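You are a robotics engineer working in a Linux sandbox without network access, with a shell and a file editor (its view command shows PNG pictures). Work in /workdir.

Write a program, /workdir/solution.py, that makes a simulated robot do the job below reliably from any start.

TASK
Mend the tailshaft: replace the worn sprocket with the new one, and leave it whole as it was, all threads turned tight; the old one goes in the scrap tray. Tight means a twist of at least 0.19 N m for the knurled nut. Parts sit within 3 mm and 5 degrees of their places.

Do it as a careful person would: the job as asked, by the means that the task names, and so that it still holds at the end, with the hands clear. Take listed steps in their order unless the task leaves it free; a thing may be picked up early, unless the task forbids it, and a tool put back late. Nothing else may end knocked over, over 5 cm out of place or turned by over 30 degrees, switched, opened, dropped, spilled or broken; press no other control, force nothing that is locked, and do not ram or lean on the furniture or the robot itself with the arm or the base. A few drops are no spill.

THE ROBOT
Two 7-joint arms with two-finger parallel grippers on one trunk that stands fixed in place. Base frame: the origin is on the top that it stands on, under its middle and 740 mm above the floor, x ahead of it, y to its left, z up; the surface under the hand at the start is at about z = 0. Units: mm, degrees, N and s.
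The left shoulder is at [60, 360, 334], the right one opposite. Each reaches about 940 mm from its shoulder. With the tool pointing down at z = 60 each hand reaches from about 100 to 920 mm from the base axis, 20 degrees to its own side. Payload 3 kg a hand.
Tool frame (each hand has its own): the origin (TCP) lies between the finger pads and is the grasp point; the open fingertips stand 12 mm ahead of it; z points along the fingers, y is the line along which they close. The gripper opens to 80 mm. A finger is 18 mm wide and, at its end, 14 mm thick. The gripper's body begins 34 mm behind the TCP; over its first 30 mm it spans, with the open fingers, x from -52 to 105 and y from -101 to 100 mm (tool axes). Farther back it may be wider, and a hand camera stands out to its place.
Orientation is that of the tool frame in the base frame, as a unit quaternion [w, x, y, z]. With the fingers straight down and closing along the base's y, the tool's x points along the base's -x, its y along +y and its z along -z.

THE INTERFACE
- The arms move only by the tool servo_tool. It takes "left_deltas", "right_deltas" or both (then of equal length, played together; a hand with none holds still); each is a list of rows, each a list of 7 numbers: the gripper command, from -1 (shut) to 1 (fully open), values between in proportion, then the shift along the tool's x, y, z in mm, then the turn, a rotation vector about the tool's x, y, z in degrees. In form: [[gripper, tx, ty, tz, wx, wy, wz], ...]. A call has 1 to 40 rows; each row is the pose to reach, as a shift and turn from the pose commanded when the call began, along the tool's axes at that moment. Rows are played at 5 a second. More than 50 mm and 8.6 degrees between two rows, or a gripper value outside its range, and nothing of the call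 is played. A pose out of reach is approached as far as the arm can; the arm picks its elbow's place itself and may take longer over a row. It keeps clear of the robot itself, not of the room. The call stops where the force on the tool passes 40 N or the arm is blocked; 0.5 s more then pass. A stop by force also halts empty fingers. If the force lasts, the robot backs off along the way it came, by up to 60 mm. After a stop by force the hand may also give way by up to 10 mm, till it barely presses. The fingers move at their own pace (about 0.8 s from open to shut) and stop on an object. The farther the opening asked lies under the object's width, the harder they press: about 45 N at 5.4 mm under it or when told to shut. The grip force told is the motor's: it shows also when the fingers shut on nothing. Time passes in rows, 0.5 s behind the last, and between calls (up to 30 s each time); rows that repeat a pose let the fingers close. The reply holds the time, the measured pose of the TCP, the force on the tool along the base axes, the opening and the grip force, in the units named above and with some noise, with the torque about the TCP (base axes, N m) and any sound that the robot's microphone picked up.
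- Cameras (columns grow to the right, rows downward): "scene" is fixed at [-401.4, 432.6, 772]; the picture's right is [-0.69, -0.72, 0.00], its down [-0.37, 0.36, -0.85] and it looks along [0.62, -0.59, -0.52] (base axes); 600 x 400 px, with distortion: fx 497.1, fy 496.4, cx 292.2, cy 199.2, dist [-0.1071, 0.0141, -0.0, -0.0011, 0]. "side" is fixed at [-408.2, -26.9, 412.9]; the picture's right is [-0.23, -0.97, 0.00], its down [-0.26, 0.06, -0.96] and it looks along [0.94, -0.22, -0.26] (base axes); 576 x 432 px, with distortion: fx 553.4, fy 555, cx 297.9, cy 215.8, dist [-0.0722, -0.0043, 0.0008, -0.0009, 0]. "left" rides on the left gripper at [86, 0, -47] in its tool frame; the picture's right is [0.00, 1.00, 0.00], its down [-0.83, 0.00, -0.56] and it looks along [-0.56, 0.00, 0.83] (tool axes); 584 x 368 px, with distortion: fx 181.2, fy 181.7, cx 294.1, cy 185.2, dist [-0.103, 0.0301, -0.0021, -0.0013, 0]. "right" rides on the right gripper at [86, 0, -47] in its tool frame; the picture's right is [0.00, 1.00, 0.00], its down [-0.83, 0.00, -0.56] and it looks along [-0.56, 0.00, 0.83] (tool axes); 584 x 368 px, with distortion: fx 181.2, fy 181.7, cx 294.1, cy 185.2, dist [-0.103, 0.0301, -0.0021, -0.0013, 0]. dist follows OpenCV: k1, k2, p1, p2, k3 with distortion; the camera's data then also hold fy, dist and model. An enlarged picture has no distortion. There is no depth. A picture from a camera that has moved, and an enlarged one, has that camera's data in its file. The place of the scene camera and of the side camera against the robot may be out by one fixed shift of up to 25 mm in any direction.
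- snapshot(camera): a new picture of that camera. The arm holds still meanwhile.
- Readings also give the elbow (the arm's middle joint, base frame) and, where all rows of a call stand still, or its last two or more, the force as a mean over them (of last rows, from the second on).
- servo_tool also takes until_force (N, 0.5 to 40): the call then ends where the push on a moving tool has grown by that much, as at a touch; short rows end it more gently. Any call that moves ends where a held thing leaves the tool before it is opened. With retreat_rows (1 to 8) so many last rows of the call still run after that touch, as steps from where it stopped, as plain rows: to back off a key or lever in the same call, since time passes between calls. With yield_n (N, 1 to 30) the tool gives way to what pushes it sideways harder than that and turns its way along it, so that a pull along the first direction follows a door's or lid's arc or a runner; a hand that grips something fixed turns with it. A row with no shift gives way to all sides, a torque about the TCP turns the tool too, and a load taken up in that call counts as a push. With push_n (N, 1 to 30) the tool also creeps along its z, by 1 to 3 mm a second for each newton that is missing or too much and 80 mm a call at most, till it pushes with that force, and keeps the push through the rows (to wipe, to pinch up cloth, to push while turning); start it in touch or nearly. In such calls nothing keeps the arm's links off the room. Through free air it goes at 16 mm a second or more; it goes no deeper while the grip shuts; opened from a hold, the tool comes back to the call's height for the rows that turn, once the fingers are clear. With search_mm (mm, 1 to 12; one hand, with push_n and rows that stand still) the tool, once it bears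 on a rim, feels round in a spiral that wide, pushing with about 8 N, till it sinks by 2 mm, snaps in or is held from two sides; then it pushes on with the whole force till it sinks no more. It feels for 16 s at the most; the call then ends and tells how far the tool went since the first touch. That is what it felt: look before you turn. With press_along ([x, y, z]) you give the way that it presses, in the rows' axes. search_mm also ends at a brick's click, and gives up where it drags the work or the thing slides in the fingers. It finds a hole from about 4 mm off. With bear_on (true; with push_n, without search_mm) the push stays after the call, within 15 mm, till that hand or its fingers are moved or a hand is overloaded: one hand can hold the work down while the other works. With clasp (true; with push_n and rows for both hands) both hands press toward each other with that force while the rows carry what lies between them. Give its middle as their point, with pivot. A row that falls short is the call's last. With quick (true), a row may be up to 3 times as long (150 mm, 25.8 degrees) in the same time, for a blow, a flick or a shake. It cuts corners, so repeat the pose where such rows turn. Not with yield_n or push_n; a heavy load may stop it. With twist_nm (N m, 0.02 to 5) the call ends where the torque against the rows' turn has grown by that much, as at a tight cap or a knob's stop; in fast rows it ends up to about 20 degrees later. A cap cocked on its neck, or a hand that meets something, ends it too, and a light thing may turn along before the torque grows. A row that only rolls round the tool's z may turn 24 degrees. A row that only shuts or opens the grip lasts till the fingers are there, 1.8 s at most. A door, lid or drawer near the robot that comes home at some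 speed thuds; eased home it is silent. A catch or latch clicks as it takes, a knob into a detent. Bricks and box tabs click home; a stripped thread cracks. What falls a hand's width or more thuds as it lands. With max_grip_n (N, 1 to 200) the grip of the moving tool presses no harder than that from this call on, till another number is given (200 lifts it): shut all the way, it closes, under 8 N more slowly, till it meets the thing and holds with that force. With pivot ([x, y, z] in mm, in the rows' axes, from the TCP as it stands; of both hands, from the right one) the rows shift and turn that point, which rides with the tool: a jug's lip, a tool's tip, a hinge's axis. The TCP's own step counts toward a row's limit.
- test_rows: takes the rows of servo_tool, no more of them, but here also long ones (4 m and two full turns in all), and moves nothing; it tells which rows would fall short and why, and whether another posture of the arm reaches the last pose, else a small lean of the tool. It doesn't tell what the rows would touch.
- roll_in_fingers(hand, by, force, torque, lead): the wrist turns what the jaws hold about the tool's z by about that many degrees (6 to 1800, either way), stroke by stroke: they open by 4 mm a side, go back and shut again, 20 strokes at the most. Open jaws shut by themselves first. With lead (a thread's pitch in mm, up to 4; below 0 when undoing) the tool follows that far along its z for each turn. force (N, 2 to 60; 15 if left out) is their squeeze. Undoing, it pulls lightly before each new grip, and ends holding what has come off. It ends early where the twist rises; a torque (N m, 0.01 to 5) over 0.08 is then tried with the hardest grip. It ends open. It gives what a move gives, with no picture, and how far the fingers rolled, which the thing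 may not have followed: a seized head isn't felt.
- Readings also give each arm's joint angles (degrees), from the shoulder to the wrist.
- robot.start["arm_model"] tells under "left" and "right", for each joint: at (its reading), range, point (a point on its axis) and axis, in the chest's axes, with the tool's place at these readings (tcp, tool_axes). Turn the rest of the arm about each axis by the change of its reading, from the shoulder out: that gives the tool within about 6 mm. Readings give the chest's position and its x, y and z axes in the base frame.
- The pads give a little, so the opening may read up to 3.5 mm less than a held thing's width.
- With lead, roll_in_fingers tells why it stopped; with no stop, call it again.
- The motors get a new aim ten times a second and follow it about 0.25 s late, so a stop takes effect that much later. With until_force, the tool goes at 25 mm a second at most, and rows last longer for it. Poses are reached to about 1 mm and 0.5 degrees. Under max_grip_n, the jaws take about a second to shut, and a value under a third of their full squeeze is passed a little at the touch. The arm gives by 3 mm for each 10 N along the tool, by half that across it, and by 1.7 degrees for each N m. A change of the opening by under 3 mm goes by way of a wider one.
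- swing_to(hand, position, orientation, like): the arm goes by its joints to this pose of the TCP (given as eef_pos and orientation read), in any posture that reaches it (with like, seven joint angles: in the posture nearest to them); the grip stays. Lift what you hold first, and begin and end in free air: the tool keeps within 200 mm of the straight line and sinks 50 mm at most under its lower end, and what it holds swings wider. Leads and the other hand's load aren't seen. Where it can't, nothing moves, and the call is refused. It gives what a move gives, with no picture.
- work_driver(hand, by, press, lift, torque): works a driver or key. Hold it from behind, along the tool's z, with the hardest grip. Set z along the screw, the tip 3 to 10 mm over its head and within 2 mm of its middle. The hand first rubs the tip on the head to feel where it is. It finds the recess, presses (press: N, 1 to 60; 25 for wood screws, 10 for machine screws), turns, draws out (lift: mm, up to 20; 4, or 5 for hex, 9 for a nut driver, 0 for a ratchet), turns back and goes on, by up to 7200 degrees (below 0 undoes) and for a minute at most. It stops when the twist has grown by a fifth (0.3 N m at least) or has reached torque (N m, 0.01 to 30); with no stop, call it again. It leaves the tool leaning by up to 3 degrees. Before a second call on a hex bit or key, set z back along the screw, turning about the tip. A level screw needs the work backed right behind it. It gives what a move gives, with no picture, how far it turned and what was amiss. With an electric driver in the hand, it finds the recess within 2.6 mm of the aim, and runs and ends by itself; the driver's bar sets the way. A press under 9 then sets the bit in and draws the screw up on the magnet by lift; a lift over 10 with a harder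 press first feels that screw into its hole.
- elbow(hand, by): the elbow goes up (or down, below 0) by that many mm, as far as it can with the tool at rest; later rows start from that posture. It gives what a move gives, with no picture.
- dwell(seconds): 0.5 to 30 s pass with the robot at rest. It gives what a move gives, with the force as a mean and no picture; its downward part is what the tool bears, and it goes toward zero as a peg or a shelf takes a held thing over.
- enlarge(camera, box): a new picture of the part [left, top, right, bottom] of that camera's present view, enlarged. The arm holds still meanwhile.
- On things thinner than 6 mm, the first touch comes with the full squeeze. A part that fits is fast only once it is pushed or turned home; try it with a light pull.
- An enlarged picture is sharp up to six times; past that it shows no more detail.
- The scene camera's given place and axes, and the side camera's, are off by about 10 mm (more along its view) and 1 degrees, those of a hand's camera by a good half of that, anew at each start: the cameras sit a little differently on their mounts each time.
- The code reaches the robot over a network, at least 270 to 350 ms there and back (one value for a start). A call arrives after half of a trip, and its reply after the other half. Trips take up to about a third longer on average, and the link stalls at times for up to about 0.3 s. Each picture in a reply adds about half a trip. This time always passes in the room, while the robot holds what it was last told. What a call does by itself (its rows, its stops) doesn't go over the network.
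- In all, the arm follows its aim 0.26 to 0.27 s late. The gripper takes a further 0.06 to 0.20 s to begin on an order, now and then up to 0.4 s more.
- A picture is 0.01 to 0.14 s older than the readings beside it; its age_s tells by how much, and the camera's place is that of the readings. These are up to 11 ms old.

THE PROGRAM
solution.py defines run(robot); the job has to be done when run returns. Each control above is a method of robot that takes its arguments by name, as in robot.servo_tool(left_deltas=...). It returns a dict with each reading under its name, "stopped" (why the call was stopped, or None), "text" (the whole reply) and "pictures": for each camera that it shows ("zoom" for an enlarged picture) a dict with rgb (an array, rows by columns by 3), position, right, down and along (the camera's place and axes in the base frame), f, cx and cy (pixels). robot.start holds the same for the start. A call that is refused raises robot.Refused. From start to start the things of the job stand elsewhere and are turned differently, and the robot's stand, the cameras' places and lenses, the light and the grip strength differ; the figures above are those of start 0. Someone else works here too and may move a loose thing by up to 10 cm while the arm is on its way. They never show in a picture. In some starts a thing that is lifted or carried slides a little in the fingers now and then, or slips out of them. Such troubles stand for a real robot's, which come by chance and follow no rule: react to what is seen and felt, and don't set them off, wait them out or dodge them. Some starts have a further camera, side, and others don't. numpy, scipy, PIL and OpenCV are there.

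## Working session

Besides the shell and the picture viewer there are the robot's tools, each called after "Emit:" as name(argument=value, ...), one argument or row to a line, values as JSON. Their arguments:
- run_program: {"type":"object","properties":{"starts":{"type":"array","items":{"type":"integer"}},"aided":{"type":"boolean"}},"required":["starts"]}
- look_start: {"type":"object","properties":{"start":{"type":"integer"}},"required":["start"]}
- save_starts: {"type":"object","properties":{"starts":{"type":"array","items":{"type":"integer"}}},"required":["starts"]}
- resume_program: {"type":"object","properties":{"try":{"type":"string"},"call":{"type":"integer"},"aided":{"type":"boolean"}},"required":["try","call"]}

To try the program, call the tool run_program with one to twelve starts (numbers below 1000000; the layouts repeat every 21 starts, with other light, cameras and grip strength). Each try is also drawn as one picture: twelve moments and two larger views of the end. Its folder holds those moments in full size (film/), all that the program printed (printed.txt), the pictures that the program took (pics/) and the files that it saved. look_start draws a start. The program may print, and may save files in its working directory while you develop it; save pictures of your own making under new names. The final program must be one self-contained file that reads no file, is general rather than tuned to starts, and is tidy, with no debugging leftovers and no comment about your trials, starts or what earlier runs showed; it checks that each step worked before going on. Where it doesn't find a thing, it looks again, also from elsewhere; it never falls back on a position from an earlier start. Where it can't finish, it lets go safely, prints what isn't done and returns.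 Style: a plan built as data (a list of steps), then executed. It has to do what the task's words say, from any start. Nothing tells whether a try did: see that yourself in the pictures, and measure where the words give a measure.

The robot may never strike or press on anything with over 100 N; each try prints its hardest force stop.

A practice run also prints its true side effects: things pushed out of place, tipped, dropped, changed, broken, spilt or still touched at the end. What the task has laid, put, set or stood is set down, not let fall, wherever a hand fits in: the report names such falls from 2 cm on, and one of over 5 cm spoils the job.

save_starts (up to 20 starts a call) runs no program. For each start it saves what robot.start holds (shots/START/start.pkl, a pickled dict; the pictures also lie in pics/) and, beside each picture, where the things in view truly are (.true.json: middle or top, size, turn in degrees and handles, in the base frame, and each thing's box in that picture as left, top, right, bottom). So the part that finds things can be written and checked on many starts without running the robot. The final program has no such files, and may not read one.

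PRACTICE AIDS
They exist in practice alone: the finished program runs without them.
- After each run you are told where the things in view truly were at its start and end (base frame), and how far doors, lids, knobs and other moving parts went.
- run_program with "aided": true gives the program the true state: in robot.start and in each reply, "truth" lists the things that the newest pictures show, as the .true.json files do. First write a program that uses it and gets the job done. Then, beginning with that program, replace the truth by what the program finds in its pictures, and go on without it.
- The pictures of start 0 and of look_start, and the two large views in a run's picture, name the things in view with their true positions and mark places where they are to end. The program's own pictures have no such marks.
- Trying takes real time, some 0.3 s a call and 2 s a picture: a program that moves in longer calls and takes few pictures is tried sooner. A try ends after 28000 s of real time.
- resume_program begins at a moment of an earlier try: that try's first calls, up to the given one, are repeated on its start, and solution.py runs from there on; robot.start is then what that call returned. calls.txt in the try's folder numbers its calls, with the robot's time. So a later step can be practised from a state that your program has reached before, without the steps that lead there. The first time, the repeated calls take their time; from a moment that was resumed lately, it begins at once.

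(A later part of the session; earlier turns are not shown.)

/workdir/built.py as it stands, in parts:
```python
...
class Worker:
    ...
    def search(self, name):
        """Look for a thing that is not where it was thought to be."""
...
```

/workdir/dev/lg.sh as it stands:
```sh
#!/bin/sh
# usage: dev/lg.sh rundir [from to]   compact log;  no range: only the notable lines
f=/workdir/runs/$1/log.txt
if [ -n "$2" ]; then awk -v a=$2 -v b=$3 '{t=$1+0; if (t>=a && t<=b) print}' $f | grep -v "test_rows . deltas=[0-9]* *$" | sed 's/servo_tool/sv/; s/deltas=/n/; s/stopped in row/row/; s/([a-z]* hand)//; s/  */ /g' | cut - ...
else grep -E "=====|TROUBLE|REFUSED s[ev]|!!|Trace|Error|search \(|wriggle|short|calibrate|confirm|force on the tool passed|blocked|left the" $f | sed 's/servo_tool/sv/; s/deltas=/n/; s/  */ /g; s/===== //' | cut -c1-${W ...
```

Emit:
run_program(
  starts=[100,101,102,103,104,105,106,107,108,109,110,111],
  aided=false,
)

```text
start 100: the program ran to its end; ended at 819 s after 339 calls; force stops 0; side effects: none; picture: runs/034_start100/film.png
truly, at the start (base frame, mm): guide disc middle [223.0, -202.0, 32.0], turned -45.0 degrees; new sprocket middle [79.0, -142.0, 14.0], turned -112.0 degrees; guide disc middle [223.0, -202.0, 72.0], turned -45.0 degrees; spacer sleeve middle [223.0, -202.0, 86.0], turned -45.0 degrees; shaft bearing middle [223.0, -202.0, 100.0], turned -45.0 degrees; thrust collar middle [223.0, -202.0, 110.0], turned -45.0 degrees; knurled nut middle [223.0, -202.0, 122.0], turned -45.0 degrees; worn sprocket middle [223.0, -202.0, 52.0], turned -45.0 degrees; scrap tray top [401.0, -312.0, 4.0], turned -81.0 degrees; leaflet middle [487.0, 27.0, 133.0], turned -34.0 degrees; scrap tray middle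 [401.0, -312.0, 15.0], turned -81.0 degrees
truly, at the end (base frame, mm): guide disc middle [223.0, -202.0, 32.0], turned -45.0 degrees; new sprocket middle [223.0, -202.0, 52.0], turned -45.0 degrees; guide disc middle [223.0, -202.0, 72.0], turned -46.0 degrees; spacer sleeve middle [223.0, -202.0, 86.0], turned -116.0 degrees; shaft bearing middle [222.0, -201.0, 100.0], turned 46.0 degrees; thrust collar middle [222.0, -201.0, 110.0], turned -82.0 degrees; knurled nut middle [223.0, -202.0, 122.0], turned -78.0 degrees; worn sprocket middle [398.0, -312.0, 18.0], turned -16.0 degrees; scrap tray top [401.0, -312.0, 4.0], turned -81.0 degrees
Trying again, as the knurled nut has left the fingers.
The tailshaft is mended.

start 101: the program ran to its end; ended at 731 s after 301 calls; force stops 0; side effects: none; picture: runs/034_start101/film.png
truly, at the start (base frame, mm): guide disc middle [223.0, 202.0, 32.0], turned -135.0 degrees; new sprocket middle [317.0, 302.0, 14.0], turned 138.0 degrees; guide disc middle [223.0, 202.0, 72.0], turned -135.0 degrees; spacer sleeve middle [223.0, 202.0, 86.0], turned -135.0 degrees; shaft bearing middle [223.0, 202.0, 100.0], turned -135.0 degrees; thrust collar middle [223.0, 202.0, 110.0], turned -135.0 degrees; knurled nut middle [223.0, 202.0, 122.0], turned -135.0 degrees; worn sprocket middle [223.0, 202.0, 52.0], turned -135.0 degrees; scrap tray top [38.0, 179.0, 4.0], turned -116.0 degrees
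truly, at the end (base frame, mm): guide disc middle [223.0, 202.0, 32.0], turned -135.0 degrees; new sprocket middle [223.0, 202.0, 52.0], turned 136.0 degrees; guide disc middle [223.0, 202.0, 72.0], turned 135.0 degrees; spacer sleeve middle [223.0, 202.0, 86.0], turned -135.0 degrees; shaft bearing middle [223.0, 201.0, 100.0], turned -179.0 degrees; thrust collar middle [223.0, 202.0, 110.0], turned -142.0 degrees; knurled nut middle [223.0, 202.0, 122.0], turned 122.0 degrees; worn sprocket middle [41.0, 178.0, 18.0], turned 177.0 degrees; scrap tray top [38.0, 179.0, 4.0], turned -116.0 degrees
The tailshaft is mended.

start 102: the program ran to its end; ended at 786 s after 323 calls; force stops 0; side effects: none; picture: runs/034_start102/film.png
truly, at the start (base frame, mm): guide disc middle [215.0, 100.0, 32.0], turned -90.0 degrees; new sprocket middle [116.0, 26.0, 14.0], turned -98.0 degrees; guide disc middle [215.0, 100.0, 72.0], turned -90.0 degrees; spacer sleeve middle [215.0, 100.0, 86.0], turned -90.0 degrees; shaft bearing middle [215.0, 100.0, 100.0], turned -90.0 degrees; thrust collar middle [215.0, 100.0, 110.0], turned -90.0 degrees; knurled nut middle [215.0, 100.0, 122.0], turned -90.0 degrees; worn sprocket middle [215.0, 100.0, 52.0], turned -90.0 degrees; scrap tray top [186.0, -164.0, 4.0], turned -78.0 degrees; leaflet middle [585.0, -21.0, 133.0], turned -99.0 degrees
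truly, at the end (base frame, mm): guide disc middle [215.0, 100.0, 32.0], turned -90.0 degrees; new sprocket middle [215.0, 100.0, 52.0], turned -89.0 degrees; guide disc middle [215.0, 100.0, 72.0], turned -90.0 degrees; spacer sleeve middle [215.0, 100.0, 86.0], turned -143.0 degrees; shaft bearing middle [215.0, 100.0, 100.0], turned -105.0 degrees; thrust collar middle [215.0, 101.0, 110.0], turned -129.0 degrees; knurled nut middle [215.0, 100.0, 122.0], turned 10.0 degrees; worn sprocket middle [186.0, -167.0, 18.0], turned 179.0 degrees; scrap tray top [186.0, -164.0, 4.0], turned -78.0 degrees
Trying again, as the worn sprocket has left the fingers.
The tailshaft is mended.

start 103: the program ran to its end; ended at 699 s after 300 calls; force stops 0; side effects: none; picture: runs/034_start103/film.png
truly, at the start (base frame, mm): guide disc middle [215.0, -50.0, 32.0], turned -90.0 degrees; new sprocket middle [205.0, 71.0, 14.0], turned -16.0 degrees; guide disc middle [215.0, -50.0, 72.0], turned -90.0 degrees; spacer sleeve middle [215.0, -50.0, 86.0], turned -90.0 degrees; shaft bearing middle [215.0, -50.0, 100.0], turned -90.0 degrees; thrust collar middle [215.0, -50.0, 110.0], turned -90.0 degrees; knurled nut middle [215.0, -50.0, 122.0], turned -90.0 degrees; worn sprocket middle [215.0, -50.0, 52.0], turned -90.0 degrees; scrap tray top [357.0, -214.0, 4.0], turned -75.0 degrees; leaflet middle [582.0, -100.0, 133.0], turned -89.0 degrees; scrap tray middle [357.0, -214.0, 15.0], turned -75.0 degrees
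truly, at the end (base frame, mm): guide disc middle [215.0, -50.0, 32.0], turned -90.0 degrees; new sprocket middle [215.0, -50.0, 52.0], turned -90.0 degrees; guide disc middle [215.0, -50.0, 72.0], turned -90.0 degrees; spacer sleeve middle [215.0, -50.0, 86.0], turned -108.0 degrees; shaft bearing middle [215.0, -50.0, 100.0], turned -105.0 degrees; thrust collar middle [215.0, -50.0, 110.0], turned -75.0 degrees; knurled nut middle [215.0, -50.0, 122.0], turned -35.0 degrees; worn sprocket middle [355.0, -214.0, 18.0], turned -3.0 degrees; scrap tray top [357.0, -214.0, 4.0], turned -75.0 degrees
Trying again, as the guide disc has left the fingers.
Trying again, as the hand met something on its way down to the shaft bearing.
The tailshaft is mended.

start 104: the program ran to its end; ended at 745 s after 309 calls; force stops 0; side effects: none; picture: runs/034_start104/film.png
truly, at the start (base frame, mm): guide disc middle [223.0, -202.0, 32.0], turned -45.0 degrees; new sprocket middle [178.0, -54.0, 14.0], turned 106.0 degrees; guide disc middle [223.0, -202.0, 72.0], turned -45.0 degrees; spacer sleeve middle [223.0, -202.0, 86.0], turned -45.0 degrees; shaft bearing middle [223.0, -202.0, 100.0], turned -45.0 degrees; thrust collar middle [223.0, -202.0, 110.0], turned -45.0 degrees; knurled nut middle [223.0, -202.0, 122.0], turned -45.0 degrees; worn sprocket middle [223.0, -202.0, 52.0], turned -45.0 degrees; scrap tray top [451.0, -316.0, 4.0], turned -54.0 degrees; leaflet middle [481.0, -2.0, 133.0], turned -53.0 degrees; scrap tray middle [451.0, -316.0, 15.0], turned -54.0 degrees
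truly, at the end (base frame, mm): guide disc middle [223.0, -202.0, 32.0], turned -46.0 degrees; new sprocket middle [223.0, -201.0, 52.0], turned 135.0 degrees; guide disc middle [223.0, -202.0, 72.0], turned -45.0 degrees; spacer sleeve middle [223.0, -202.0, 86.0], turned -99.0 degrees; shaft bearing middle [222.0, -202.0, 100.0], turned -45.0 degrees; thrust collar middle [223.0, -201.0, 110.0], turned -44.0 degrees; knurled nut middle [223.0, -202.0, 122.0], turned 69.0 degrees; worn sprocket middle [444.0, -313.0, 18.0], turned 61.0 degrees; scrap tray top [451.0, -316.0, 4.0], turned -54.0 degrees
The tailshaft is mended.

start 105: the program ran to its end; ended at 789 s after 322 calls; force stops 0; side effects: none; picture: runs/034_start105/film.png
truly, at the start (base frame, mm): guide disc middle [223.0, -202.0, 32.0], turned -45.0 degrees; new sprocket middle [289.0, -107.0, 14.0], turned -156.0 degrees; guide disc middle [223.0, -202.0, 72.0], turned -45.0 degrees; spacer sleeve middle [223.0, -202.0, 86.0], turned -45.0 degrees; shaft bearing middle [223.0, -202.0, 100.0], turned -45.0 degrees; thrust collar middle [223.0, -202.0, 110.0], turned -45.0 degrees; knurled nut middle [223.0, -202.0, 122.0], turned -45.0 degrees; worn sprocket middle [223.0, -202.0, 52.0], turned -45.0 degrees; scrap tray top [370.0, -308.0, 4.0], turned -46.0 degrees; leaflet middle [507.0, 10.0, 133.0], turned -62.0 degrees; scrap tray middle [370.0, -308.0, 15.0], turned -46.0 degrees
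truly, at the end (base frame, mm): guide disc middle [223.0, -202.0, 32.0], turned -45.0 degrees; new sprocket middle [223.0, -202.0, 52.0], turned -136.0 degrees; guide disc middle [223.0, -201.0, 72.0], turned -45.0 degrees; spacer sleeve middle [223.0, -201.0, 86.0], turned -82.0 degrees; shaft bearing middle [222.0, -201.0, 100.0], turned -103.0 degrees; thrust collar middle [223.0, -201.0, 110.0], turned -18.0 degrees; knurled nut middle [223.0, -202.0, 122.0], turned -50.0 degrees; worn sprocket middle [370.0, -305.0, 18.0], turned -139.0 degrees; scrap tray top [370.0, -308.0, 4.0], turned -46.0 degrees
The tailshaft is mended.

start 106: the program ran to its end; ended at 739 s after 318 calls; force stops 3, the hardest at 40 N; side effects: none; picture: runs/034_start106/film.png
truly, at the start (base frame, mm): guide disc middle [215.0, 0.0, 32.0], turned -90.0 degrees; new sprocket middle [327.0, 212.0, 14.0], turned -127.0 degrees; guide disc middle [215.0, 0.0, 72.0], turned -90.0 degrees; spacer sleeve middle [215.0, 0.0, 86.0], turned -90.0 degrees; shaft bearing middle [215.0, 0.0, 100.0], turned -90.0 degrees; thrust collar middle [215.0, 0.0, 110.0], turned -90.0 degrees; knurled nut middle [215.0, 0.0, 122.0], turned -90.0 degrees; worn sprocket middle [215.0, 0.0, 52.0], turned -90.0 degrees; scrap tray top [220.0, -212.0, 4.0], turned -101.0 degrees; leaflet middle [555.0, 98.0, 133.0], turned -73.0 degrees
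truly, at the end (base frame, mm): guide disc middle [215.0, 0.0, 32.0], turned -90.0 degrees; new sprocket middle [215.0, 0.0, 52.0], turned -90.0 degrees; guide disc middle [215.0, 0.0, 72.0], turned -90.0 degrees; spacer sleeve middle [215.0, 0.0, 86.0], turned -112.0 degrees; shaft bearing middle [215.0, 0.0, 100.0], turned -45.0 degrees; thrust collar middle [215.0, -1.0, 110.0], turned 53.0 degrees; knurled nut middle [215.0, 0.0, 122.0], turned -170.0 degrees; worn sprocket middle [222.0, -212.0, 18.0], turned 154.0 degrees; scrap tray top [220.0, -212.0, 4.0], turned -101.0 degrees
The tailshaft is mended.

start 107: the program ran to its end; ended at 893 s after 343 calls; force stops 1, the hardest at 40 N; side effects: none; picture: runs/034_start107/film.png
truly, at the start (base frame, mm): guide disc middle [152.0, -131.0, 32.0], turned -45.0 degrees; new sprocket middle [41.0, -189.0, 14.0], turned 33.0 degrees; guide disc middle [152.0, -131.0, 72.0], turned -45.0 degrees; spacer sleeve middle [152.0, -131.0, 86.0], turned -45.0 degrees; shaft bearing middle [152.0, -131.0, 100.0], turned -45.0 degrees; thrust collar middle [152.0, -131.0, 110.0], turned -45.0 degrees; knurled nut middle [152.0, -131.0, 122.0], turned -45.0 degrees; worn sprocket middle [152.0, -131.0, 52.0], turned -45.0 degrees; scrap tray top [260.0, -276.0, 4.0], turned -61.0 degrees; leaflet middle [446.0, -17.0, 133.0], turned -25.0 degrees
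truly, at the end (base frame, mm): guide disc middle [152.0, -131.0, 32.0], turned -45.0 degrees; new sprocket middle [152.0, -131.0, 52.0], turned 44.0 degrees; guide disc middle [152.0, -131.0, 72.0], turned -45.0 degrees; spacer sleeve middle [152.0, -131.0, 86.0], turned -52.0 degrees; shaft bearing middle [152.0, -131.0, 100.0], turned 165.0 degrees; thrust collar middle [153.0, -131.0, 110.0], turned -81.0 degrees; knurled nut middle [152.0, -131.0, 122.0], turned -46.0 degrees; worn sprocket middle [261.0, -275.0, 18.0], turned 34.0 degrees; scrap tray top [260.0, -276.0, 4.0], turned -61.0 degrees
The tailshaft is mended.

start 108: the program ran to its end; ended at 722 s after 287 calls; force stops 1, the hardest at 40 N; side effects: none; picture: runs/034_start108/film.png
truly, at the start (base frame, mm): guide disc middle [223.0, -202.0, 32.0], turned -45.0 degrees; new sprocket middle [143.0, -3.0, 14.0], turned 134.0 degrees; guide disc middle [223.0, -202.0, 72.0], turned -45.0 degrees; spacer sleeve middle [223.0, -202.0, 86.0], turned -45.0 degrees; shaft bearing middle [223.0, -202.0, 100.0], turned -45.0 degrees; thrust collar middle [223.0, -202.0, 110.0], turned -45.0 degrees; knurled nut middle [223.0, -202.0, 122.0], turned -45.0 degrees; worn sprocket middle [223.0, -202.0, 52.0], turned -45.0 degrees; scrap tray top [371.0, -396.0, 4.0], turned -70.0 degrees; leaflet middle [504.0, -107.0, 133.0], turned -41.0 degrees; scrap tray middle [371.0, -396.0, 15.0], turned -70.0 degrees
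truly, at the end (base frame, mm): guide disc middle [223.0, -202.0, 32.0], turned -45.0 degrees; new sprocket middle [223.0, -202.0, 52.0], turned 136.0 degrees; guide disc middle [223.0, -201.0, 72.0], turned -45.0 degrees; spacer sleeve middle [223.0, -202.0, 86.0], turned -24.0 degrees; shaft bearing middle [223.0, -201.0, 100.0], turned -90.0 degrees; thrust collar middle [223.0, -202.0, 110.0], turned -31.0 degrees; knurled nut middle [223.0, -202.0, 122.0], turned -168.0 degrees; worn sprocket middle [372.0, -398.0, 18.0], turned 19.0 degrees; scrap tray top [371.0, -396.0, 4.0], turned -70.0 degrees
The tailshaft is mended.

start 109: the program ran to its end; ended at 773 s after 311 calls; force stops 0; side effects: none; picture: runs/034_start109/film.png
truly, at the start (base frame, mm): guide disc middle [223.0, -202.0, 32.0], turned -45.0 degrees; new sprocket middle [172.0, -96.0, 14.0], turned 105.0 degrees; guide disc middle [223.0, -202.0, 72.0], turned -45.0 degrees; spacer sleeve middle [223.0, -202.0, 86.0], turned -45.0 degrees; shaft bearing middle [223.0, -202.0, 100.0], turned -45.0 degrees; thrust collar middle [223.0, -202.0, 110.0], turned -45.0 degrees; knurled nut middle [223.0, -202.0, 122.0], turned -45.0 degrees; worn sprocket middle [223.0, -202.0, 52.0], turned -45.0 degrees; scrap tray top [383.0, -404.0, 4.0], turned -74.0 degrees; leaflet middle [474.0, -113.0, 133.0], turned -56.0 degrees; scrap tray middle [383.0, -404.0, 15.0], turned -74.0 degrees
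truly, at the end (base frame, mm): guide disc middle [223.0, -202.0, 32.0], turned -44.0 degrees; new sprocket middle [223.0, -202.0, 52.0], turned 45.0 degrees; guide disc middle [222.0, -202.0, 72.0], turned -45.0 degrees; spacer sleeve middle [223.0, -201.0, 86.0], turned -60.0 degrees; shaft bearing middle [223.0, -202.0, 100.0], turned 165.0 degrees; thrust collar middle [223.0, -201.0, 110.0], turned 30.0 degrees; knurled nut middle [223.0, -202.0, 122.0], turned -136.0 degrees; worn sprocket middle [380.0, -407.0, 18.0], turned -43.0 degrees; scrap tray top [383.0, -404.0, 4.0], turned -74.0 degrees
The tailshaft is mended.

start 110: the program ran to its end; ended at 637 s after 271 calls; force stops 0; side effects: none; picture: runs/034_start110/film.png
truly, at the start (base frame, mm): guide disc middle [215.0, -100.0, 32.0], turned -90.0 degrees; new sprocket middle [200.0, 51.0, 14.0], turned -117.0 degrees; guide disc middle [215.0, -100.0, 72.0], turned -90.0 degrees; spacer sleeve middle [215.0, -100.0, 86.0], turned -90.0 degrees; shaft bearing middle [215.0, -100.0, 100.0], turned -90.0 degrees; thrust collar middle [215.0, -100.0, 110.0], turned -90.0 degrees; knurled nut middle [215.0, -100.0, 122.0], turned -90.0 degrees; worn sprocket middle [215.0, -100.0, 52.0], turned -90.0 degrees; scrap tray top [276.0, -343.0, 4.0], turned -110.0 degrees; leaflet middle [548.0, -15.0, 133.0], turned -92.0 degrees; scrap tray middle [276.0, -343.0, 15.0], turned -110.0 degrees
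truly, at the end (base frame, mm): guide disc middle [215.0, -100.0, 32.0], turned -90.0 degrees; new sprocket middle [215.0, -100.0, 52.0], turned -88.0 degrees; guide disc middle [215.0, -100.0, 72.0], turned -90.0 degrees; spacer sleeve middle [215.0, -100.0, 86.0], turned -90.0 degrees; shaft bearing middle [215.0, -100.0, 100.0], turned -104.0 degrees; thrust collar middle [216.0, -100.0, 110.0], turned -6.0 degrees; knurled nut middle [215.0, -100.0, 122.0], turned 11.0 degrees; worn sprocket middle [270.0, -350.0, 18.0], turned -150.0 degrees; scrap tray top [276.0, -343.0, 4.0], turned -110.0 degrees
The tailshaft is mended.

start 111: the program ran to its end; ended at 769 s after 329 calls; force stops 0; side effects: none; picture: runs/034_start111/film.png
truly, at the start (base frame, mm): guide disc middle [223.0, -202.0, 32.0], turned -45.0 degrees; new sprocket middle [204.0, -47.0, 14.0], turned 177.0 degrees; guide disc middle [223.0, -202.0, 72.0], turned -45.0 degrees; spacer sleeve middle [223.0, -202.0, 86.0], turned -45.0 degrees; shaft bearing middle [223.0, -202.0, 100.0], turned -45.0 degrees; thrust collar middle [223.0, -202.0, 110.0], turned -45.0 degrees; knurled nut middle [223.0, -202.0, 122.0], turned -45.0 degrees; worn sprocket middle [223.0, -202.0, 52.0], turned -45.0 degrees; scrap tray top [435.0, -346.0, 4.0], turned -35.0 degrees; leaflet middle [416.0, 3.0, 133.0], turned -47.0 degrees; scrap tray middle [435.0, -346.0, 15.0], turned -35.0 degrees
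truly, at the end (base frame, mm): guide disc middle [223.0, -202.0, 32.0], turned -46.0 degrees; new sprocket middle [223.0, -201.0, 52.0], turned -135.0 degrees; guide disc middle [223.0, -202.0, 72.0], turned -46.0 degrees; spacer sleeve middle [223.0, -201.0, 86.0], turned -150.0 degrees; shaft bearing middle [223.0, -202.0, 100.0], turned -45.0 degrees; thrust collar middle [223.0, -202.0, 110.0], turned 1.0 degrees; knurled nut middle [223.0, -202.0, 122.0], turned 38.0 degrees; worn sprocket middle [436.0, -347.0, 18.0], turned -8.0 degrees; scrap tray top [435.0, -346.0, 4.0], turned -35.0 degrees
The tailshaft is mended.
```

```bash
cd /workdir; for s in 100 101 102 103 104 105 106 107 108 109 110 111; do echo "--- $s"; dev/lg.sh 034_start$s; done 2>&1 | cut -c1-220
```

```text
--- 100
0:fth 5:msh 
 5.6 calibrate ('left', 'knurled nut')
41:tknnut 
 187.6 #74 sv l n11 [330.2 -173.9 120.8 123.3 0.1] w 0.2 F [0.1 0.2 0.4] STOP stopped in row 8 (left hand): the held thing left the tool; the commanded pose is now the me
 187.6 TROUBLE in approach : the knurled nut has left the fingers
 187.6 TROUBLE in set_down : the knurled nut has left the fingers
189:tknnut 
 189.3 search ('knurled nut',)
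189:tthcol 216:tshbea 247:tspsle 284:tgudis 320:lwospr 
 372.3 search ('scrap tray',)
 409.6 confirm ('worn sprocket',)
409:pnespr 
 409.6 search ('new sprocket',)
497:pgudis 525:pspsle 563:pshbea 592:pthcol 618:pknnut 687:tknnut 
 808.9 search ('knurled nut',)
808:sthwor 
 808.9 search ('worn sprocket',)

--- 101
0:fth 11:msh 
 11.8 calibrate ('right', 'knurled nut')
42:tknnut 173:tthcol 199:tshbea 224:tspsle 257:tgudis 293:lwospr 
 351.4 search ('scrap tray',)
 382.9 confirm ('worn sprocket',)
382:pnespr 
 382.9 search ('new sprocket',)
423:pgudis 458:pspsle 494:pshbea 528:pthcol 553:pknnut 590:tknnut 
 709.6 search ('knurled nut',)
709:sthwor 
 709.6 search ('worn sprocket',)

--- 102
0:fth 5:msh 
 5.2 calibrate ('right', 'knurled nut')
43:tknnut 168:tthcol 194:tshbea 220:tspsle 254:tgudis 285:lwospr 
 337.3 #138 swing_to r [284.2 65.1 138.8 -179.3 -7.6] w 0.1 F [-0.9 -2.3 -2.8] q [40, 12, 32, 139, 108, -5, -38] WANTED [33.7 12.8 37.0 142.1 120.1 -8.2 -52.1] !! heard: 
 337.3 TROUBLE in approach : the worn sprocket has left the fingers
 337.3 TROUBLE in set_down : the worn sprocket has left the fingers
338:lwospr 
 338.8 search ('worn sprocket',)
 377.1 confirm ('worn sprocket',)
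377:pnespr 
 377.1 search ('new sprocket',)
463:pgudis 494:pspsle 540:pshbea 572:pthcol 617:pknnut 659:tknnut 
 775.6 search ('knurled nut',)
775:sthwor 
 775.6 search ('worn sprocket',)

--- 103
0:fth 5:msh 
 5.0 calibrate ('left', 'knurled nut')
39:tknnut 155:tthcol 179:tshbea 205:tspsle 233:tgudis 
 254.6 #109 sv l n17 [339.7 168.5 101.6 175.9 45.1] w 9.7 F [0.3 0.2 0.3] !! heard: thud STOP stopped in row 14 (left hand): the held thing left the tool; the commanded p
 254.6 TROUBLE in approach : the guide disc has left the fingers
 254.6 TROUBLE in set_down : the guide disc has left the fingers
256:tgudis 
 256.1 search ('guide disc',)
256:lwospr 
 319.1 confirm ('worn sprocket',)
319:pnespr 
 319.1 search ('new sprocket',)
364:pgudis 390:pspsle 419:pshbea 
 428.8 TROUBLE in pick : the hand met something on its way down to the shaft bearing
433:pshbea 
 433.5 search ('shaft bearing',)
477:pthcol 501:pknnut 
 508.3 search ('knurled nut',)
568:tknnut 
 689.8 search ('knurled nut',)
689:sthwor 
 689.8 search ('worn sprocket',)

--- 104
0:fth 4:msh 
 4.8 calibrate ('left', 'knurled nut')
42:tknnut 165:tthcol 192:tshbea 218:tspsle 
 218.2 calibrate ('right', 'thrust collar')
298:tgudis 332:lwospr 
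 390.3 confirm ('worn sprocket',)
390:pnespr 
 390.3 search ('new sprocket',)
447:pgudis 480:pspsle 516:pshbea 543:pthcol 569:pknnut 607:tknnut 
 728.9 search ('knurled nut',)
728:sthwor 
 728.9 search ('worn sprocket',)

--- 105
0:fth 5:msh 
 5.4 calibrate ('left', 'knurled nut')
40:tknnut 215:tthcol 242:tshbea 267:tspsle 303:tgudis 
 303.6 calibrate ('right', 'knurled nut')
390:lwospr 
 453.6 confirm ('worn sprocket',)
453:pnespr 
 453.6 search ('new sprocket',)
494:pgudis 527:pspsle 558:pshbea 589:pthcol 617:pknnut 650:tknnut 
 771.7 search ('knurled nut',)
771:sthwor 
 771.7 search ('worn sprocket',)

--- 106
0:fth 4:msh 
 4.8 calibrate ('left', 'knurled nut')
44:tknnut 
 172.1 #70 sv l n9 [214.4 -0.1 138.1 9.5 0.0] w 34.5 F [0.1 0.8 0.4] STOP stopped in row 9 (left hand): the force on the tool passed its limit at 40 N (the readings are f
 192.7 #80 sv l n9 [215.0 -0.1 136.5 46.0 0.0] w 35.5 F [-0.2 -1.2 0.2] STOP stopped in row 9 (left hand): the force on the tool passed its limit at 40 N (the readings ar
 202.3 #85 sv l n9 [214.7 -0.0 138.4 -11.5 -0.2] w 35.4 F [0.9 0.8 0.3] STOP stopped in row 8 (left hand): the force on the tool passed its limit at 40 N (the readings ar
227:tthcol 255:tshbea 282:tspsle 309:tgudis 340:lwospr 
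 390.5 search ('scrap tray',)
 402.3 confirm ('worn sprocket',)
402:pnespr 
 402.3 search ('new sprocket',)
448:pgudis 477:pspsle 509:pshbea 538:pthcol 568:pknnut 605:tknnut 
 723.8 search ('knurled nut',)
723:sthwor 
 723.8 search ('worn sprocket',)

--- 107
0:fth 5:msh 
 5.2 calibrate ('left', 'knurled nut')
42:tknnut 
 172.6 #67 sv l n9 [151.3 -131.4 137.6 37.4 -0.4] w 35.0 F [-0.2 1.3 -0.3] STOP stopped in row 9 (left hand): the force on the tool passed its limit at 40 N (the readings
199:tthcol 226:tshbea 256:tspsle 324:tgudis 370:lwospr 
 420.5 search ('scrap tray',)
 454.0 confirm ('worn sprocket',)
454:pnespr 
 454.0 search ('new sprocket',)
564:pgudis 597:pspsle 649:pshbea 680:pthcol 710:pknnut 749:tknnut 
 877.3 search ('knurled nut',)
877:sthwor 
 877.3 search ('worn sprocket',)

--- 108
0:fth 5:msh 
 5.5 calibrate ('left', 'knurled nut')
41:tknnut 178:tthcol 204:tshbea 235:tspsle 269:tgudis 309:lwospr 
 376.9 confirm ('worn sprocket',)
376:pnespr 
 376.9 search ('new sprocket',)
413:pgudis 451:pspsle 494:pshbea 523:pthcol 547:pknnut 
 572.6 #242 sv l n7 until_force=3 [222.4 -201.7 138.8 -156.1 0.2] w 34.8 F [0.2 -0.7 -0.5] STOP stopped in row 7 (left hand): the force on the tool passed its limit at 40
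581:tknnut 
 703.5 search ('knurled nut',)
703:sthwor 
 703.5 search ('worn sprocket',)

--- 109
0:fth 5:msh 
 5.3 calibrate ('left', 'knurled nut')
41:tknnut 183:tthcol 211:tshbea 245:tspsle 284:tgudis 325:lwospr 
 394.6 confirm ('worn sprocket',)
394:pnespr 
 394.6 search ('new sprocket',)
447:pgudis 
 456.4 search ('guide disc',)
499:pspsle 533:pshbea 573:pthcol 605:pknnut 642:tknnut 
 765.7 search ('knurled nut',)
765:sthwor 
 765.7 search ('worn sprocket',)

--- 110
0:fth 4:msh 
 4.9 calibrate ('left', 'knurled nut')
40:tknnut 155:tthcol 181:tshbea 207:tspsle 239:tgudis 269:lwospr 
 328.0 confirm ('worn sprocket',)
328:pnespr 
 328.0 search ('new sprocket',)
368:pgudis 397:pspsle 424:pshbea 450:pthcol 473:pknnut 504:tknnut 
 624.8 search ('knurled nut',)
624:sthwor 
 624.8 search ('worn sprocket',)

--- 111
0:fth 4:msh 
 4.8 calibrate ('left', 'knurled nut')
40:tknnut 167:tthcol 190:tshbea 218:tspsle 
 218.9 calibrate ('right', 'thrust collar')
301:tgudis 339:lwospr 
 387.6 search ('scrap tray',)
 399.2 confirm ('worn sprocket',)
399:pnespr 
 399.2 search ('new sprocket',)
472:pgudis 509:pspsle 560:pshbea 588:pthcol 610:pknnut 648:tknnut 
 761.0 search ('knurled nut',)
761:sthwor 
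 761.0 search ('worn sprocket',)
```

```bash
cd /workdir; W=150 dev/lg.sh 034_start106 140 215; echo; W=150 dev/lg.sh 034_start107 150 190; echo; W=150 dev/lg.sh 034_start105 140 205; echo;  W=260 dev/lg.sh 034_start108 560 582
```

```text
 141.4 #56 sv l n9 [215.6 0.8 138.6 54.6 -0.1] w 35.5 F [2.9 9.0 5.5] 
 142.6 #57 sv l n1 until_force=4 [215.6 0.8 138.6 54.5 -0.1] w 35.5 F [2.1 4.5 1.1] STOP row 1 : touch 
 143.7 #58 sv l n1 until_force=20 [215.6 0.8 138.6 54.5 -0.1] w 35.5 F [4.3 7.7 5.3] 
 148.3 #59 sv l n11 max_grip_n=30.0 [215.1 0.0 137.8 -114.0 0.3] w 35.2 F [0.5 0.6 0.6] 
 151.0 #60 sv l n9 [214.9 -0.1 138.6 54.1 -0.3] w 35.1 F [-0.2 0.2 0.2] 
 152.2 #61 sv l n1 until_force=4 [214.9 -0.1 138.6 53.9 -0.3] w 35.1 F [0.2 0.9 -0.4] STOP row 1 : touch 
 153.2 #62 sv l n1 until_force=20 [214.9 -0.2 138.6 53.9 -0.3] w 35.1 F [1.2 5.1 4.0] 
 157.7 #63 sv l n10 max_grip_n=30.0 [214.9 -0.7 138.0 -94.2 0.2] w 35.1 F [0.1 -0.1 0.8] 
 159.1 #64 sv l n3 [214.7 -0.6 137.9 -114.1 0.1] w 35.1 F [-1.6 0.3 -0.2] 
 161.8 #65 sv l n9 [215.5 0.3 138.2 54.4 0.1] w 34.6 F [1.1 1.7 0.0] 
 162.8 #66 sv l n1 until_force=4 [215.5 0.3 138.2 54.3 0.1] w 34.6 F [0.2 0.9 1.6] STOP row 1 : touch 
 163.9 #67 sv l n1 until_force=20 [215.4 0.3 138.2 54.3 0.2] w 34.6 F [1.0 4.2 1.4] 
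 168.2 #68 sv l n10 max_grip_n=30.0 [215.0 -0.9 138.0 -93.9 0.1] w 34.6 F [-0.7 -0.2 -0.1] 
 169.6 #69 sv l n3 [215.1 -0.9 138.0 -114.3 0.2] w 34.5 F [-1.2 -3.2 0.1] 
 172.1 #70 sv l n9 [214.4 -0.1 138.1 9.5 0.0] w 34.5 F [0.1 0.8 0.4] STOP row 9 : the force on the tool passed its limit at 40 N (the readings are fro
 173.4 #71 sv l n1 until_force=4 [214.4 -0.1 138.1 9.5 -0.1] w 34.5 F [0.4 -0.7 -0.1] STOP row 1 : touch 
 174.4 #72 sv l n1 until_force=20 [214.4 -0.1 138.1 9.5 0.0] w 34.5 F [0.3 -0.2 -0.2] 
 177.9 #73 sv l n8 max_grip_n=30.0 [214.9 -0.3 137.7 -93.3 0.2] w 35.5 F [-3.1 2.2 0.2] 
 179.4 #74 sv l n3 [214.8 -0.3 137.6 -113.3 0.2] w 35.5 F [-3.4 2.2 0.5] 
 182.1 #75 sv l n9 [215.1 -0.3 138.0 54.9 0.0] w 35.5 F [1.2 3.7 -0.7] 
 183.4 #76 sv l n1 until_force=4 [215.3 -0.5 140.5 54.9 -0.1] w 35.5 F [0.3 -0.1 -0.7] STOP row 1 : touch 
 184.4 #77 sv l n1 until_force=20 [214.9 -0.3 139.0 54.8 -0.1] w 35.5 F [0.0 0.9 -0.5] 
 188.3 #78 sv l n10 max_grip_n=30.0 [214.5 -0.6 138.2 -93.4 0.2] w 35.4 F [-0.3 -0.7 -0.5] 
 189.7 #79 sv l n3 [214.6 -0.7 138.2 -113.3 0.4] w 35.4 F [-0.7 -1.0 -0.2] 
 192.7 #80 sv l n9 [215.0 -0.1 136.5 46.0 0.0] w 35.5 F [-0.2 -1.2 0.2] STOP row 9 : the force on the tool passed its limit at 40 N (the readings are 
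 193.9 #81 sv l n1 until_force=4 [215.0 -0.1 136.4 45.9 0.0] w 35.5 F [-0.1 -0.2 -0.1] STOP row 1 : touch 
 195.0 #82 sv l n1 until_force=20 [215.0 -0.1 136.4 45.8 0.0] w 35.5 F [-0.1 0.0 0.5] 
 198.6 #83 sv l n9 max_grip_n=30.0 [214.6 -0.3 138.4 -94.1 0.1] w 34.7 F [-0.4 -0.5 1.1] 
 200.0 #84 sv l n3 [215.0 -0.2 138.4 -114.5 0.2] w 34.5 F [2.1 0.1 0.0] 
 202.3 #85 sv l n9 [214.7 -0.0 138.4 -11.5 -0.2] w 35.4 F [0.9 0.8 0.3] STOP row 8 : the force on the tool passed its limit at 40 N (the readings are 
 203.5 #86 sv l n1 until_force=4 [214.7 -0.0 138.4 -11.5 -0.2] w 35.4 F [-0.4 -0.1 -0.3] STOP row 1 : touch 
 204.6 #87 sv l n1 until_force=20 [214.7 -0.0 138.4 -11.5 -0.2] w 35.4 F [-0.3 0.4 0.1] 
 208.1 #88 sv l n7 max_grip_n=30.0 [215.0 -0.2 138.0 -94.2 0.0] w 35.5 F [-0.7 0.2 -0.9] 
 209.6 #89 sv l n3 [215.0 -0.2 137.9 -114.2 -0.1] w 35.5 F [0.6 0.3 0.2] 
 212.3 #90 sv l n9 [215.2 -0.2 138.7 54.0 -0.1] w 35.5 F [-0.2 -0.5 0.1] 
 213.3 #91 sv l n1 until_force=4 [214.6 -0.7 142.8 53.9 -0.1] w 35.5 F [-0.9 0.0 -1.1] 
 214.9 #92 sv l n2 until_force=15 [214.8 -0.4 159.4 53.7 0.0] w 35.5 F [0.3 -0.1 0.1] 
 214.9 set_down ('bench',)
 214.9 approach left [380.0 -80.0 13.6 30.0 0.0] rise 40 cost 17

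 150.2 #57 sv l n9 [152.0 -130.3 137.5 69.2 -0.1] w 34.9 F [0.5 4.2 1.3] 
 151.5 #58 sv l n1 until_force=4 [152.0 -130.3 137.5 69.5 -0.1] w 34.9 F [-0.4 4.8 0.3] STOP row 1 : touch 
 152.6 #59 sv l n1 until_force=20 [152.0 -130.3 137.5 69.2 -0.1] w 34.9 F [2.0 6.0 -0.2] 
 157.6 #60 sv l n10 max_grip_n=30.0 [152.1 -131.8 138.3 -79.1 0.1] w 34.9 F [0.8 -0.3 0.4] 
 159.2 #61 sv l n3 [151.8 -131.7 138.2 -98.9 0.1] w 34.9 F [-1.8 0.0 -0.3] 
 161.8 #62 sv l n9 [152.1 -130.4 138.5 69.5 0.2] w 34.9 F [1.5 5.4 3.6] 
 162.9 #63 sv l n1 until_force=4 [152.3 -130.7 140.7 69.2 0.2] w 34.9 F [0.2 3.0 -1.2] 
 164.0 #64 sv l n1 until_force=20 [152.1 -130.8 138.5 69.2 0.3] w 34.9 F [-0.6 6.9 1.6] 
 168.5 #65 sv l n10 max_grip_n=30.0 [152.5 -131.4 138.0 -79.0 0.0] w 34.3 F [-0.2 0.1 0.7] 
 169.9 #66 sv l n3 [152.2 -131.1 138.0 -99.2 0.2] w 34.8 F [-1.7 0.4 0.3] 
 172.6 #67 sv l n9 [151.3 -131.4 137.6 37.4 -0.4] w 35.0 F [-0.2 1.3 -0.3] STOP row 9 : the force on the tool passed its limit at 40 N (the readings a
 173.9 #68 sv l n1 until_force=4 [151.3 -131.4 137.6 37.3 -0.4] w 35.0 F [0.5 -0.8 -0.8] STOP row 1 : touch 
 175.1 #69 sv l n1 until_force=20 [151.3 -131.4 137.6 37.3 -0.4] w 35.0 F [-0.2 0.4 0.3] 
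 179.5 #70 sv l n8 max_grip_n=30.0 [152.2 -131.6 138.7 -79.1 0.3] w 35.6 F [0.0 0.0 0.4] 
 180.9 #71 sv l n3 [151.9 -131.6 138.6 -99.2 0.3] w 35.6 F [0.1 0.7 -0.2] 
 183.6 #72 sv l n9 [152.3 -130.4 138.8 69.3 -0.4] w 35.6 F [-0.1 1.3 3.4] 
 184.7 #73 sv l n1 until_force=4 [152.1 -130.5 141.6 69.0 -0.3] w 35.6 F [-0.3 -0.3 -1.0] 
 186.2 #74 sv l n2 until_force=15 [153.0 -130.9 160.5 68.9 -0.4] w 35.6 F [-0.2 -0.1 -1.2] 
 186.2 set_down ('bench',)
 186.2 approach left [400.0 -240.0 13.6 60.0 0.0] rise 40 cost 22

 140.4 #52 sv l n9 [222.8 -202.1 139.0 114.4 -0.2] w 34.5 F [2.0 -7.1 0.7] 
 141.8 #53 sv l n1 until_force=4 [222.8 -202.1 139.0 114.7 -0.2] w 34.5 F [1.7 -5.1 -0.7] STOP row 1 : touch 
 142.9 #54 sv l n1 until_force=20 [222.8 -202.0 139.0 114.5 -0.3] w 34.5 F [1.7 -6.7 1.8] 
 148.1 #55 sv l n11 max_grip_n=30.0 [222.3 -201.2 138.1 -54.1 0.1] w 35.5 F [2.1 0.2 -0.6] 
 150.9 #56 sv l n9 [222.8 -201.6 138.9 113.9 -0.3] w 35.5 F [1.2 -5.1 0.1] 
 152.0 #57 sv l n1 until_force=4 [222.7 -201.5 140.7 114.0 -0.2] w 35.5 F [2.2 -3.9 -0.9] 
 153.1 #58 sv l n1 until_force=20 [222.9 -201.7 138.9 113.9 -0.1] w 35.5 F [1.7 -2.4 2.1] 
 157.9 #59 sv l n10 max_grip_n=30.0 [222.4 -201.2 138.1 -34.0 -0.1] w 35.7 F [-0.9 0.0 0.1] 
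 159.5 #60 sv l n3 [222.5 -201.5 138.1 -54.2 0.1] w 35.7 F [1.0 -3.6 -0.3] 
 162.3 #61 sv l n9 [222.1 -200.6 137.8 114.1 -0.1] w 35.1 F [0.2 -0.4 0.7] 
 163.7 #62 sv l n1 until_force=4 [222.0 -200.4 138.0 114.0 0.0] w 34.9 F [0.0 2.2 0.5] STOP row 1 : touch 
 164.8 #63 sv l n1 until_force=20 [222.0 -200.4 138.0 114.0 0.0] w 34.9 F [0.3 2.0 0.1] 
 169.4 #64 sv l n10 max_grip_n=30.0 [220.9 -200.3 138.7 -34.1 -0.1] w 34.6 F [0.5 0.7 0.1] 
 170.9 #65 sv l n3 [221.6 -200.1 138.9 -53.7 -0.1] w 34.8 F [-0.5 4.1 1.5] 
 173.6 #66 sv l n9 [223.4 -202.6 138.9 114.3 -0.3] w 34.8 F [2.3 -5.4 0.7] 
 175.2 #67 sv l n1 until_force=4 [223.1 -202.4 140.8 114.7 -0.3] w 34.8 F [1.6 -4.4 -1.5] STOP row 1 : touch 
 176.3 #68 sv l n1 until_force=20 [222.8 -202.2 140.0 114.3 -0.1] w 34.4 F [2.4 -7.1 0.5] 
 181.5 #69 sv l n10 max_grip_n=30.0 [221.7 -201.0 138.8 -34.0 0.0] w 34.4 F [-0.1 -0.3 -0.7] 
 183.0 #70 sv l n3 [222.2 -200.6 138.7 -54.2 0.1] w 34.4 F [-0.5 2.0 1.0] 
 185.7 #71 sv l n9 [222.2 -200.8 138.8 113.9 -0.1] w 35.6 F [2.2 0.7 -0.5] 
 187.2 #72 sv l n1 until_force=4 [222.2 -200.8 138.8 113.9 0.1] w 35.7 F [0.7 -0.1 0.5] STOP row 1 : touch 
 188.3 #73 sv l n1 until_force=20 [222.2 -200.8 138.8 113.9 -0.1] w 35.7 F [2.5 0.0 0.3] 
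 192.9 #74 sv l n10 max_grip_n=30.0 [221.9 -201.0 137.8 -34.0 -0.1] w 35.5 F [0.2 0.2 -0.2] 
 195.1 #75 sv l n3 [222.1 -200.8 137.7 -54.1 -0.1] w 35.5 F [0.4 -0.1 -2.0] 
 197.9 #76 sv l n9 [222.5 -201.7 139.8 114.5 -0.2] w 35.5 F [3.4 -0.6 -0.1] 
 199.2 #77 sv l n1 until_force=4 [222.2 -200.7 143.4 114.3 -0.1] w 35.5 F [-0.3 -0.4 -1.0] 
 201.6 #78 sv l n2 until_force=15 [221.5 -201.4 159.9 114.2 -0.1] w 35.5 F [0.2 0.0 -0.7] 
 201.6 set_down ('bench',)
 201.6 approach left [240.0 -20.0 13.6 165.0 0.0] rise 40 cost 9

 561.9 #237 sv l n4 until_force=15 [398.9 -240.1 53.4 -150.0 0.1] w 34.8 F [-0.1 0.3 -0.3] 
 561.9 start_nut ()
 561.9 approach left [222.2 -200.8 138.3 120.0 0.0] rise 21 cost 32
 566.4 #238 sv l n17 [222.0 -201.1 159.5 120.1 -0.1] w 34.8 F [0.1 0.3 -0.8] 
 567.7 #239 swing_to l [222.1 -201.1 159.4 120.2 0.0] w 34.8 F [-1.2 -0.1 -1.1] q [67, 20, 7, 120, -3, 41, 16] 
 570.2 #241 sv l n6 [221.8 -201.2 159.1 -156.7 0.0] w 34.8 F [-0.4 0.5 -1.2] 
 572.6 #242 sv l n7 until_force=3 [222.4 -201.7 138.8 -156.1 0.2] w 34.8 F [0.2 -0.7 -0.5] STOP row 7 : the force on the tool passed its limit at 40 N (the readings are from after the stop); the commanded pose is now the measured one 
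 575.9 #243 sv l n10 push_n=4 [222.9 -201.3 137.8 36.3 -0.1] w 34.8 F [1.7 -1.7 1.6] 
 577.2 #244 sv l n1 until_force=4 [222.9 -201.3 137.8 36.3 -0.1] w 34.8 F [0.5 -1.0 0.6] STOP row 1 : touch 
 578.3 #245 sv l n1 until_force=20 [222.9 -201.3 137.8 36.3 -0.1] w 34.8 F [2.9 -1.7 0.5] 
 579.8 #246 sv l n1 [222.1 -201.1 137.8 36.3 -0.1] w 51.6 F [0.3 0.2 0.4] 
 581.6 #247 sv l n3 until_force=10 [222.6 -200.7 159.7 36.3 -0.1] w 51.6 F [-0.6 -0.2 -0.5] 
 581.6 ===== tighten the knurled nut
 581.6 approach left [222.2 -200.8 137.8 45.0 0.0] rise 22 cost 30
```

```bash
cd /workdir; cat > dev/nutstat.py <<'E'
import glob,re,sys
for g in sys.argv[1:]:
    out=[]
    for f in sorted(glob.glob(f'runs/{g}*/log.txt')):
        s=open(f).read(); m=re.search(r'unscrew \(\)(.*?)(set_down|TROUBLE)',s,re.S)
        if not m: continue
        b=m[1]; out.append(f"{f.split('/')[1][9:]}:{b.count('max_grip_n')}/{b.count('until_force=4')}"+'F'*b.count('passed its limit'))
    print(g,' '.join(out))
E
python3 dev/nutstat.py 022 026 027 028 029 030 034; grep -H "passed its limit" runs/02[2-9]*/log.txt runs/03*/log.txt | sed 's/STOP.*//; s/.log.txt//; s/runs.//' | cut -c1-170; W=150 dev/lg.sh 034_start106 40 142 | tail -32
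```

```text
022 10:13/2 11:14/3 13:21/3 14:13/2 15:13/2 16:13/2 17:15/4 19:18/7 2:14/3 20:14/3 6:13/2 9:21/3
026 15:13/2 19:14/3 21:13/2 22:15/3 24:13/2 25:13/2 26:13/2 28:13/2 29:15/3 30:20/2 33:14/3 39:14/3
027 23:13/2 25:13/2 27:14/3 31:14/3 32:13/2 34:23/5 35:14/3 36:13/2 37:16/5 38:15/4 39:14/3 40:14/3
028 36:13/2 41:13/2 43:13/2 47:13/2 49:13/2 60:13/2
029 44:13/2 45:13/2 50:13/2 51:21/3 54:15/4 56:14/3
030 42:13/2 44:13/2 46:13/2 48:13/2 52:14/3 53:15/4 55:21/3 57:15/4 58:13/2 59:13/2 61:13/2 62:15/4
034 100:16/5 101:14/3 102:13/2 103:13/2 104:13/2 105:17/6 106:19/8FFF 107:16/5F 108:14/3 109:15/4 110:13/2 111:14/3
026_start19: 165.7   #66 servo_tool l deltas=9 until_force=3 [399.8 -41.0 12.4 135.1 -0.2] w 35.3 F [0.0 0.1 -0.4] 
026_start33: 585.2   #246 servo_tool l deltas=2 push_n=8 search_mm=4 [166.0 -51.7 134.9 129.4 0.0] w 34.6 F [-0.5 3.1 4.8] 
030_start46: 215.8   #92 servo_tool l deltas=9 [222.8 -201.6 138.1 48.3 -0.3] w 35.2 F [0.6 -0.1 -0.5] 
034_start106: 172.1   #70 servo_tool l deltas=9 [214.4 -0.1 138.1 9.5 0.0] w 34.5 F [0.1 0.8 0.4] 
034_start106: 192.7   #80 servo_tool l deltas=9 [215.0 -0.1 136.5 46.0 0.0] w 35.5 F [-0.2 -1.2 0.2] 
034_start106: 202.3   #85 servo_tool l deltas=9 [214.7 -0.0 138.4 -11.5 -0.2] w 35.4 F [0.9 0.8 0.3] 
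034_start107: 172.6   #67 servo_tool l deltas=9 [151.3 -131.4 137.6 37.4 -0.4] w 35.0 F [-0.2 1.3 -0.3] 
034_start108: 572.6   #242 servo_tool l deltas=7 until_force=3 [222.4 -201.7 138.8 -156.1 0.2] w 34.8 F [0.2 -0.7 -0.5] 
 44.1 match tailshaft from [214.6 -0.5 0.0 0.0] -> [214.6 0.4 0.0 90.4] q 0.56 
 44.1 ===== take the knurled nut off
 44.1 unscrew ()
 44.1 approach left [214.6 -0.5 128.1 330.0 0.0] rise 32 cost 37
 48.1 #28 swing_to l [248.8 -134.4 292.5 4.6 28.8] w 79.9 F [-0.5 0.2 -0.7] q [9, 12, 73, 120, -43, 74, -77] 
 50.4 #29 swing_to l [214.7 -0.9 159.5 -29.9 0.1] w 79.9 F [-0.3 0.5 0.5] q [-36, 46, 95, 152, -62, 54, -100] 
 52.2 #31 sv l n1 [214.9 -1.0 159.3 -29.8 0.1] w 48.0 F [-0.6 0.5 0.2] 
 54.4 #32 sv l n4 until_force=5 [213.8 1.3 127.6 -29.9 0.1] w 48.0 F [-0.4 0.3 -1.4] 
 57.5 #33 sv l n7 max_grip_n=45 [214.5 -1.1 129.3 -114.1 0.1] w 35.2 F [-0.1 -3.3 -0.4] 
 60.1 #34 sv l n9 [215.5 0.9 130.0 54.2 -0.1] w 34.8 F [0.4 5.2 8.9] 
 64.9 #35 sv l n11 max_grip_n=45 [214.9 -0.4 128.4 -114.0 -0.0] w 35.3 F [2.8 -3.0 -0.3] 
 67.6 #36 sv l n9 [215.4 0.3 129.2 54.5 -0.2] w 35.3 F [1.2 3.9 3.6] 
 72.4 #37 sv l n11 max_grip_n=30.0 [214.8 -0.2 130.4 -114.1 0.1] w 35.3 F [0.5 -1.4 -0.1] 
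 75.1 #38 sv l n9 [214.5 -0.4 130.7 54.4 0.1] w 34.6 F [0.0 2.7 4.4] 
 79.8 #39 sv l n11 max_grip_n=30.0 [214.5 -0.7 130.7 -114.1 0.1] w 35.5 F [-0.1 -0.1 0.2] 
 82.4 #40 sv l n9 [215.5 0.6 131.4 54.3 0.1] w 35.5 F [3.4 7.8 6.0] 
 87.5 #41 sv l n11 max_grip_n=30.0 [214.8 -0.6 131.4 -114.2 0.2] w 35.3 F [2.5 -2.3 -0.2] 
 90.2 #42 sv l n9 [214.3 -1.0 132.3 53.9 -0.3] w 34.6 F [2.2 -0.8 -1.0] 
 95.1 #43 sv l n11 max_grip_n=30.0 [214.6 -1.0 131.8 -114.1 -0.2] w 35.3 F [2.8 -1.7 -0.8] 
 97.8 #44 sv l n9 [215.7 0.8 132.4 54.5 -0.2] w 35.3 F [7.2 2.5 -1.2] 
 102.9 #45 sv l n11 max_grip_n=30.0 [215.2 0.1 132.2 -114.0 0.2] w 35.3 F [-0.9 1.2 -1.2] 
 105.6 #46 sv l n9 [215.0 -0.3 132.8 54.3 -0.3] w 34.8 F [2.5 2.8 0.1] 
 110.3 #47 sv l n11 max_grip_n=30.0 [214.9 -0.1 134.1 -114.2 0.2] w 35.5 F [-0.1 0.2 0.2] 
 113.0 #48 sv l n9 [215.2 0.2 134.9 54.3 -0.1] w 35.5 F [2.1 4.5 1.2] 
 117.2 #49 sv l n11 max_grip_n=30.0 [214.7 -0.6 135.6 -114.2 0.1] w 35.0 F [-0.5 -0.4 0.0] 
 119.9 #50 sv l n9 [214.6 -0.6 136.0 54.5 -0.1] w 34.8 F [-1.0 -2.5 4.0] 
 124.1 #51 sv l n11 max_grip_n=30.0 [214.4 -1.1 135.9 -114.2 0.2] w 35.5 F [0.1 -0.1 -0.8] 
 126.8 #52 sv l n9 [215.7 0.6 136.5 54.3 0.1] w 35.5 F [2.7 6.0 1.0] 
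 131.4 #53 sv l n11 max_grip_n=30.0 [214.7 -0.9 136.5 -114.2 0.1] w 35.3 F [0.7 0.4 0.7] 
 134.1 #54 sv l n9 [214.6 -0.7 137.0 54.3 -0.2] w 34.5 F [0.2 4.3 5.5] 
 138.8 #55 sv l n11 max_grip_n=30.0 [214.5 -1.2 137.8 -114.0 -0.1] w 35.5 F [0.0 -0.5 0.4] 
 141.4 #56 sv l n9 [215.6 0.8 138.6 54.6 -0.1] w 35.5 F [2.9 9.0 5.5] 
```

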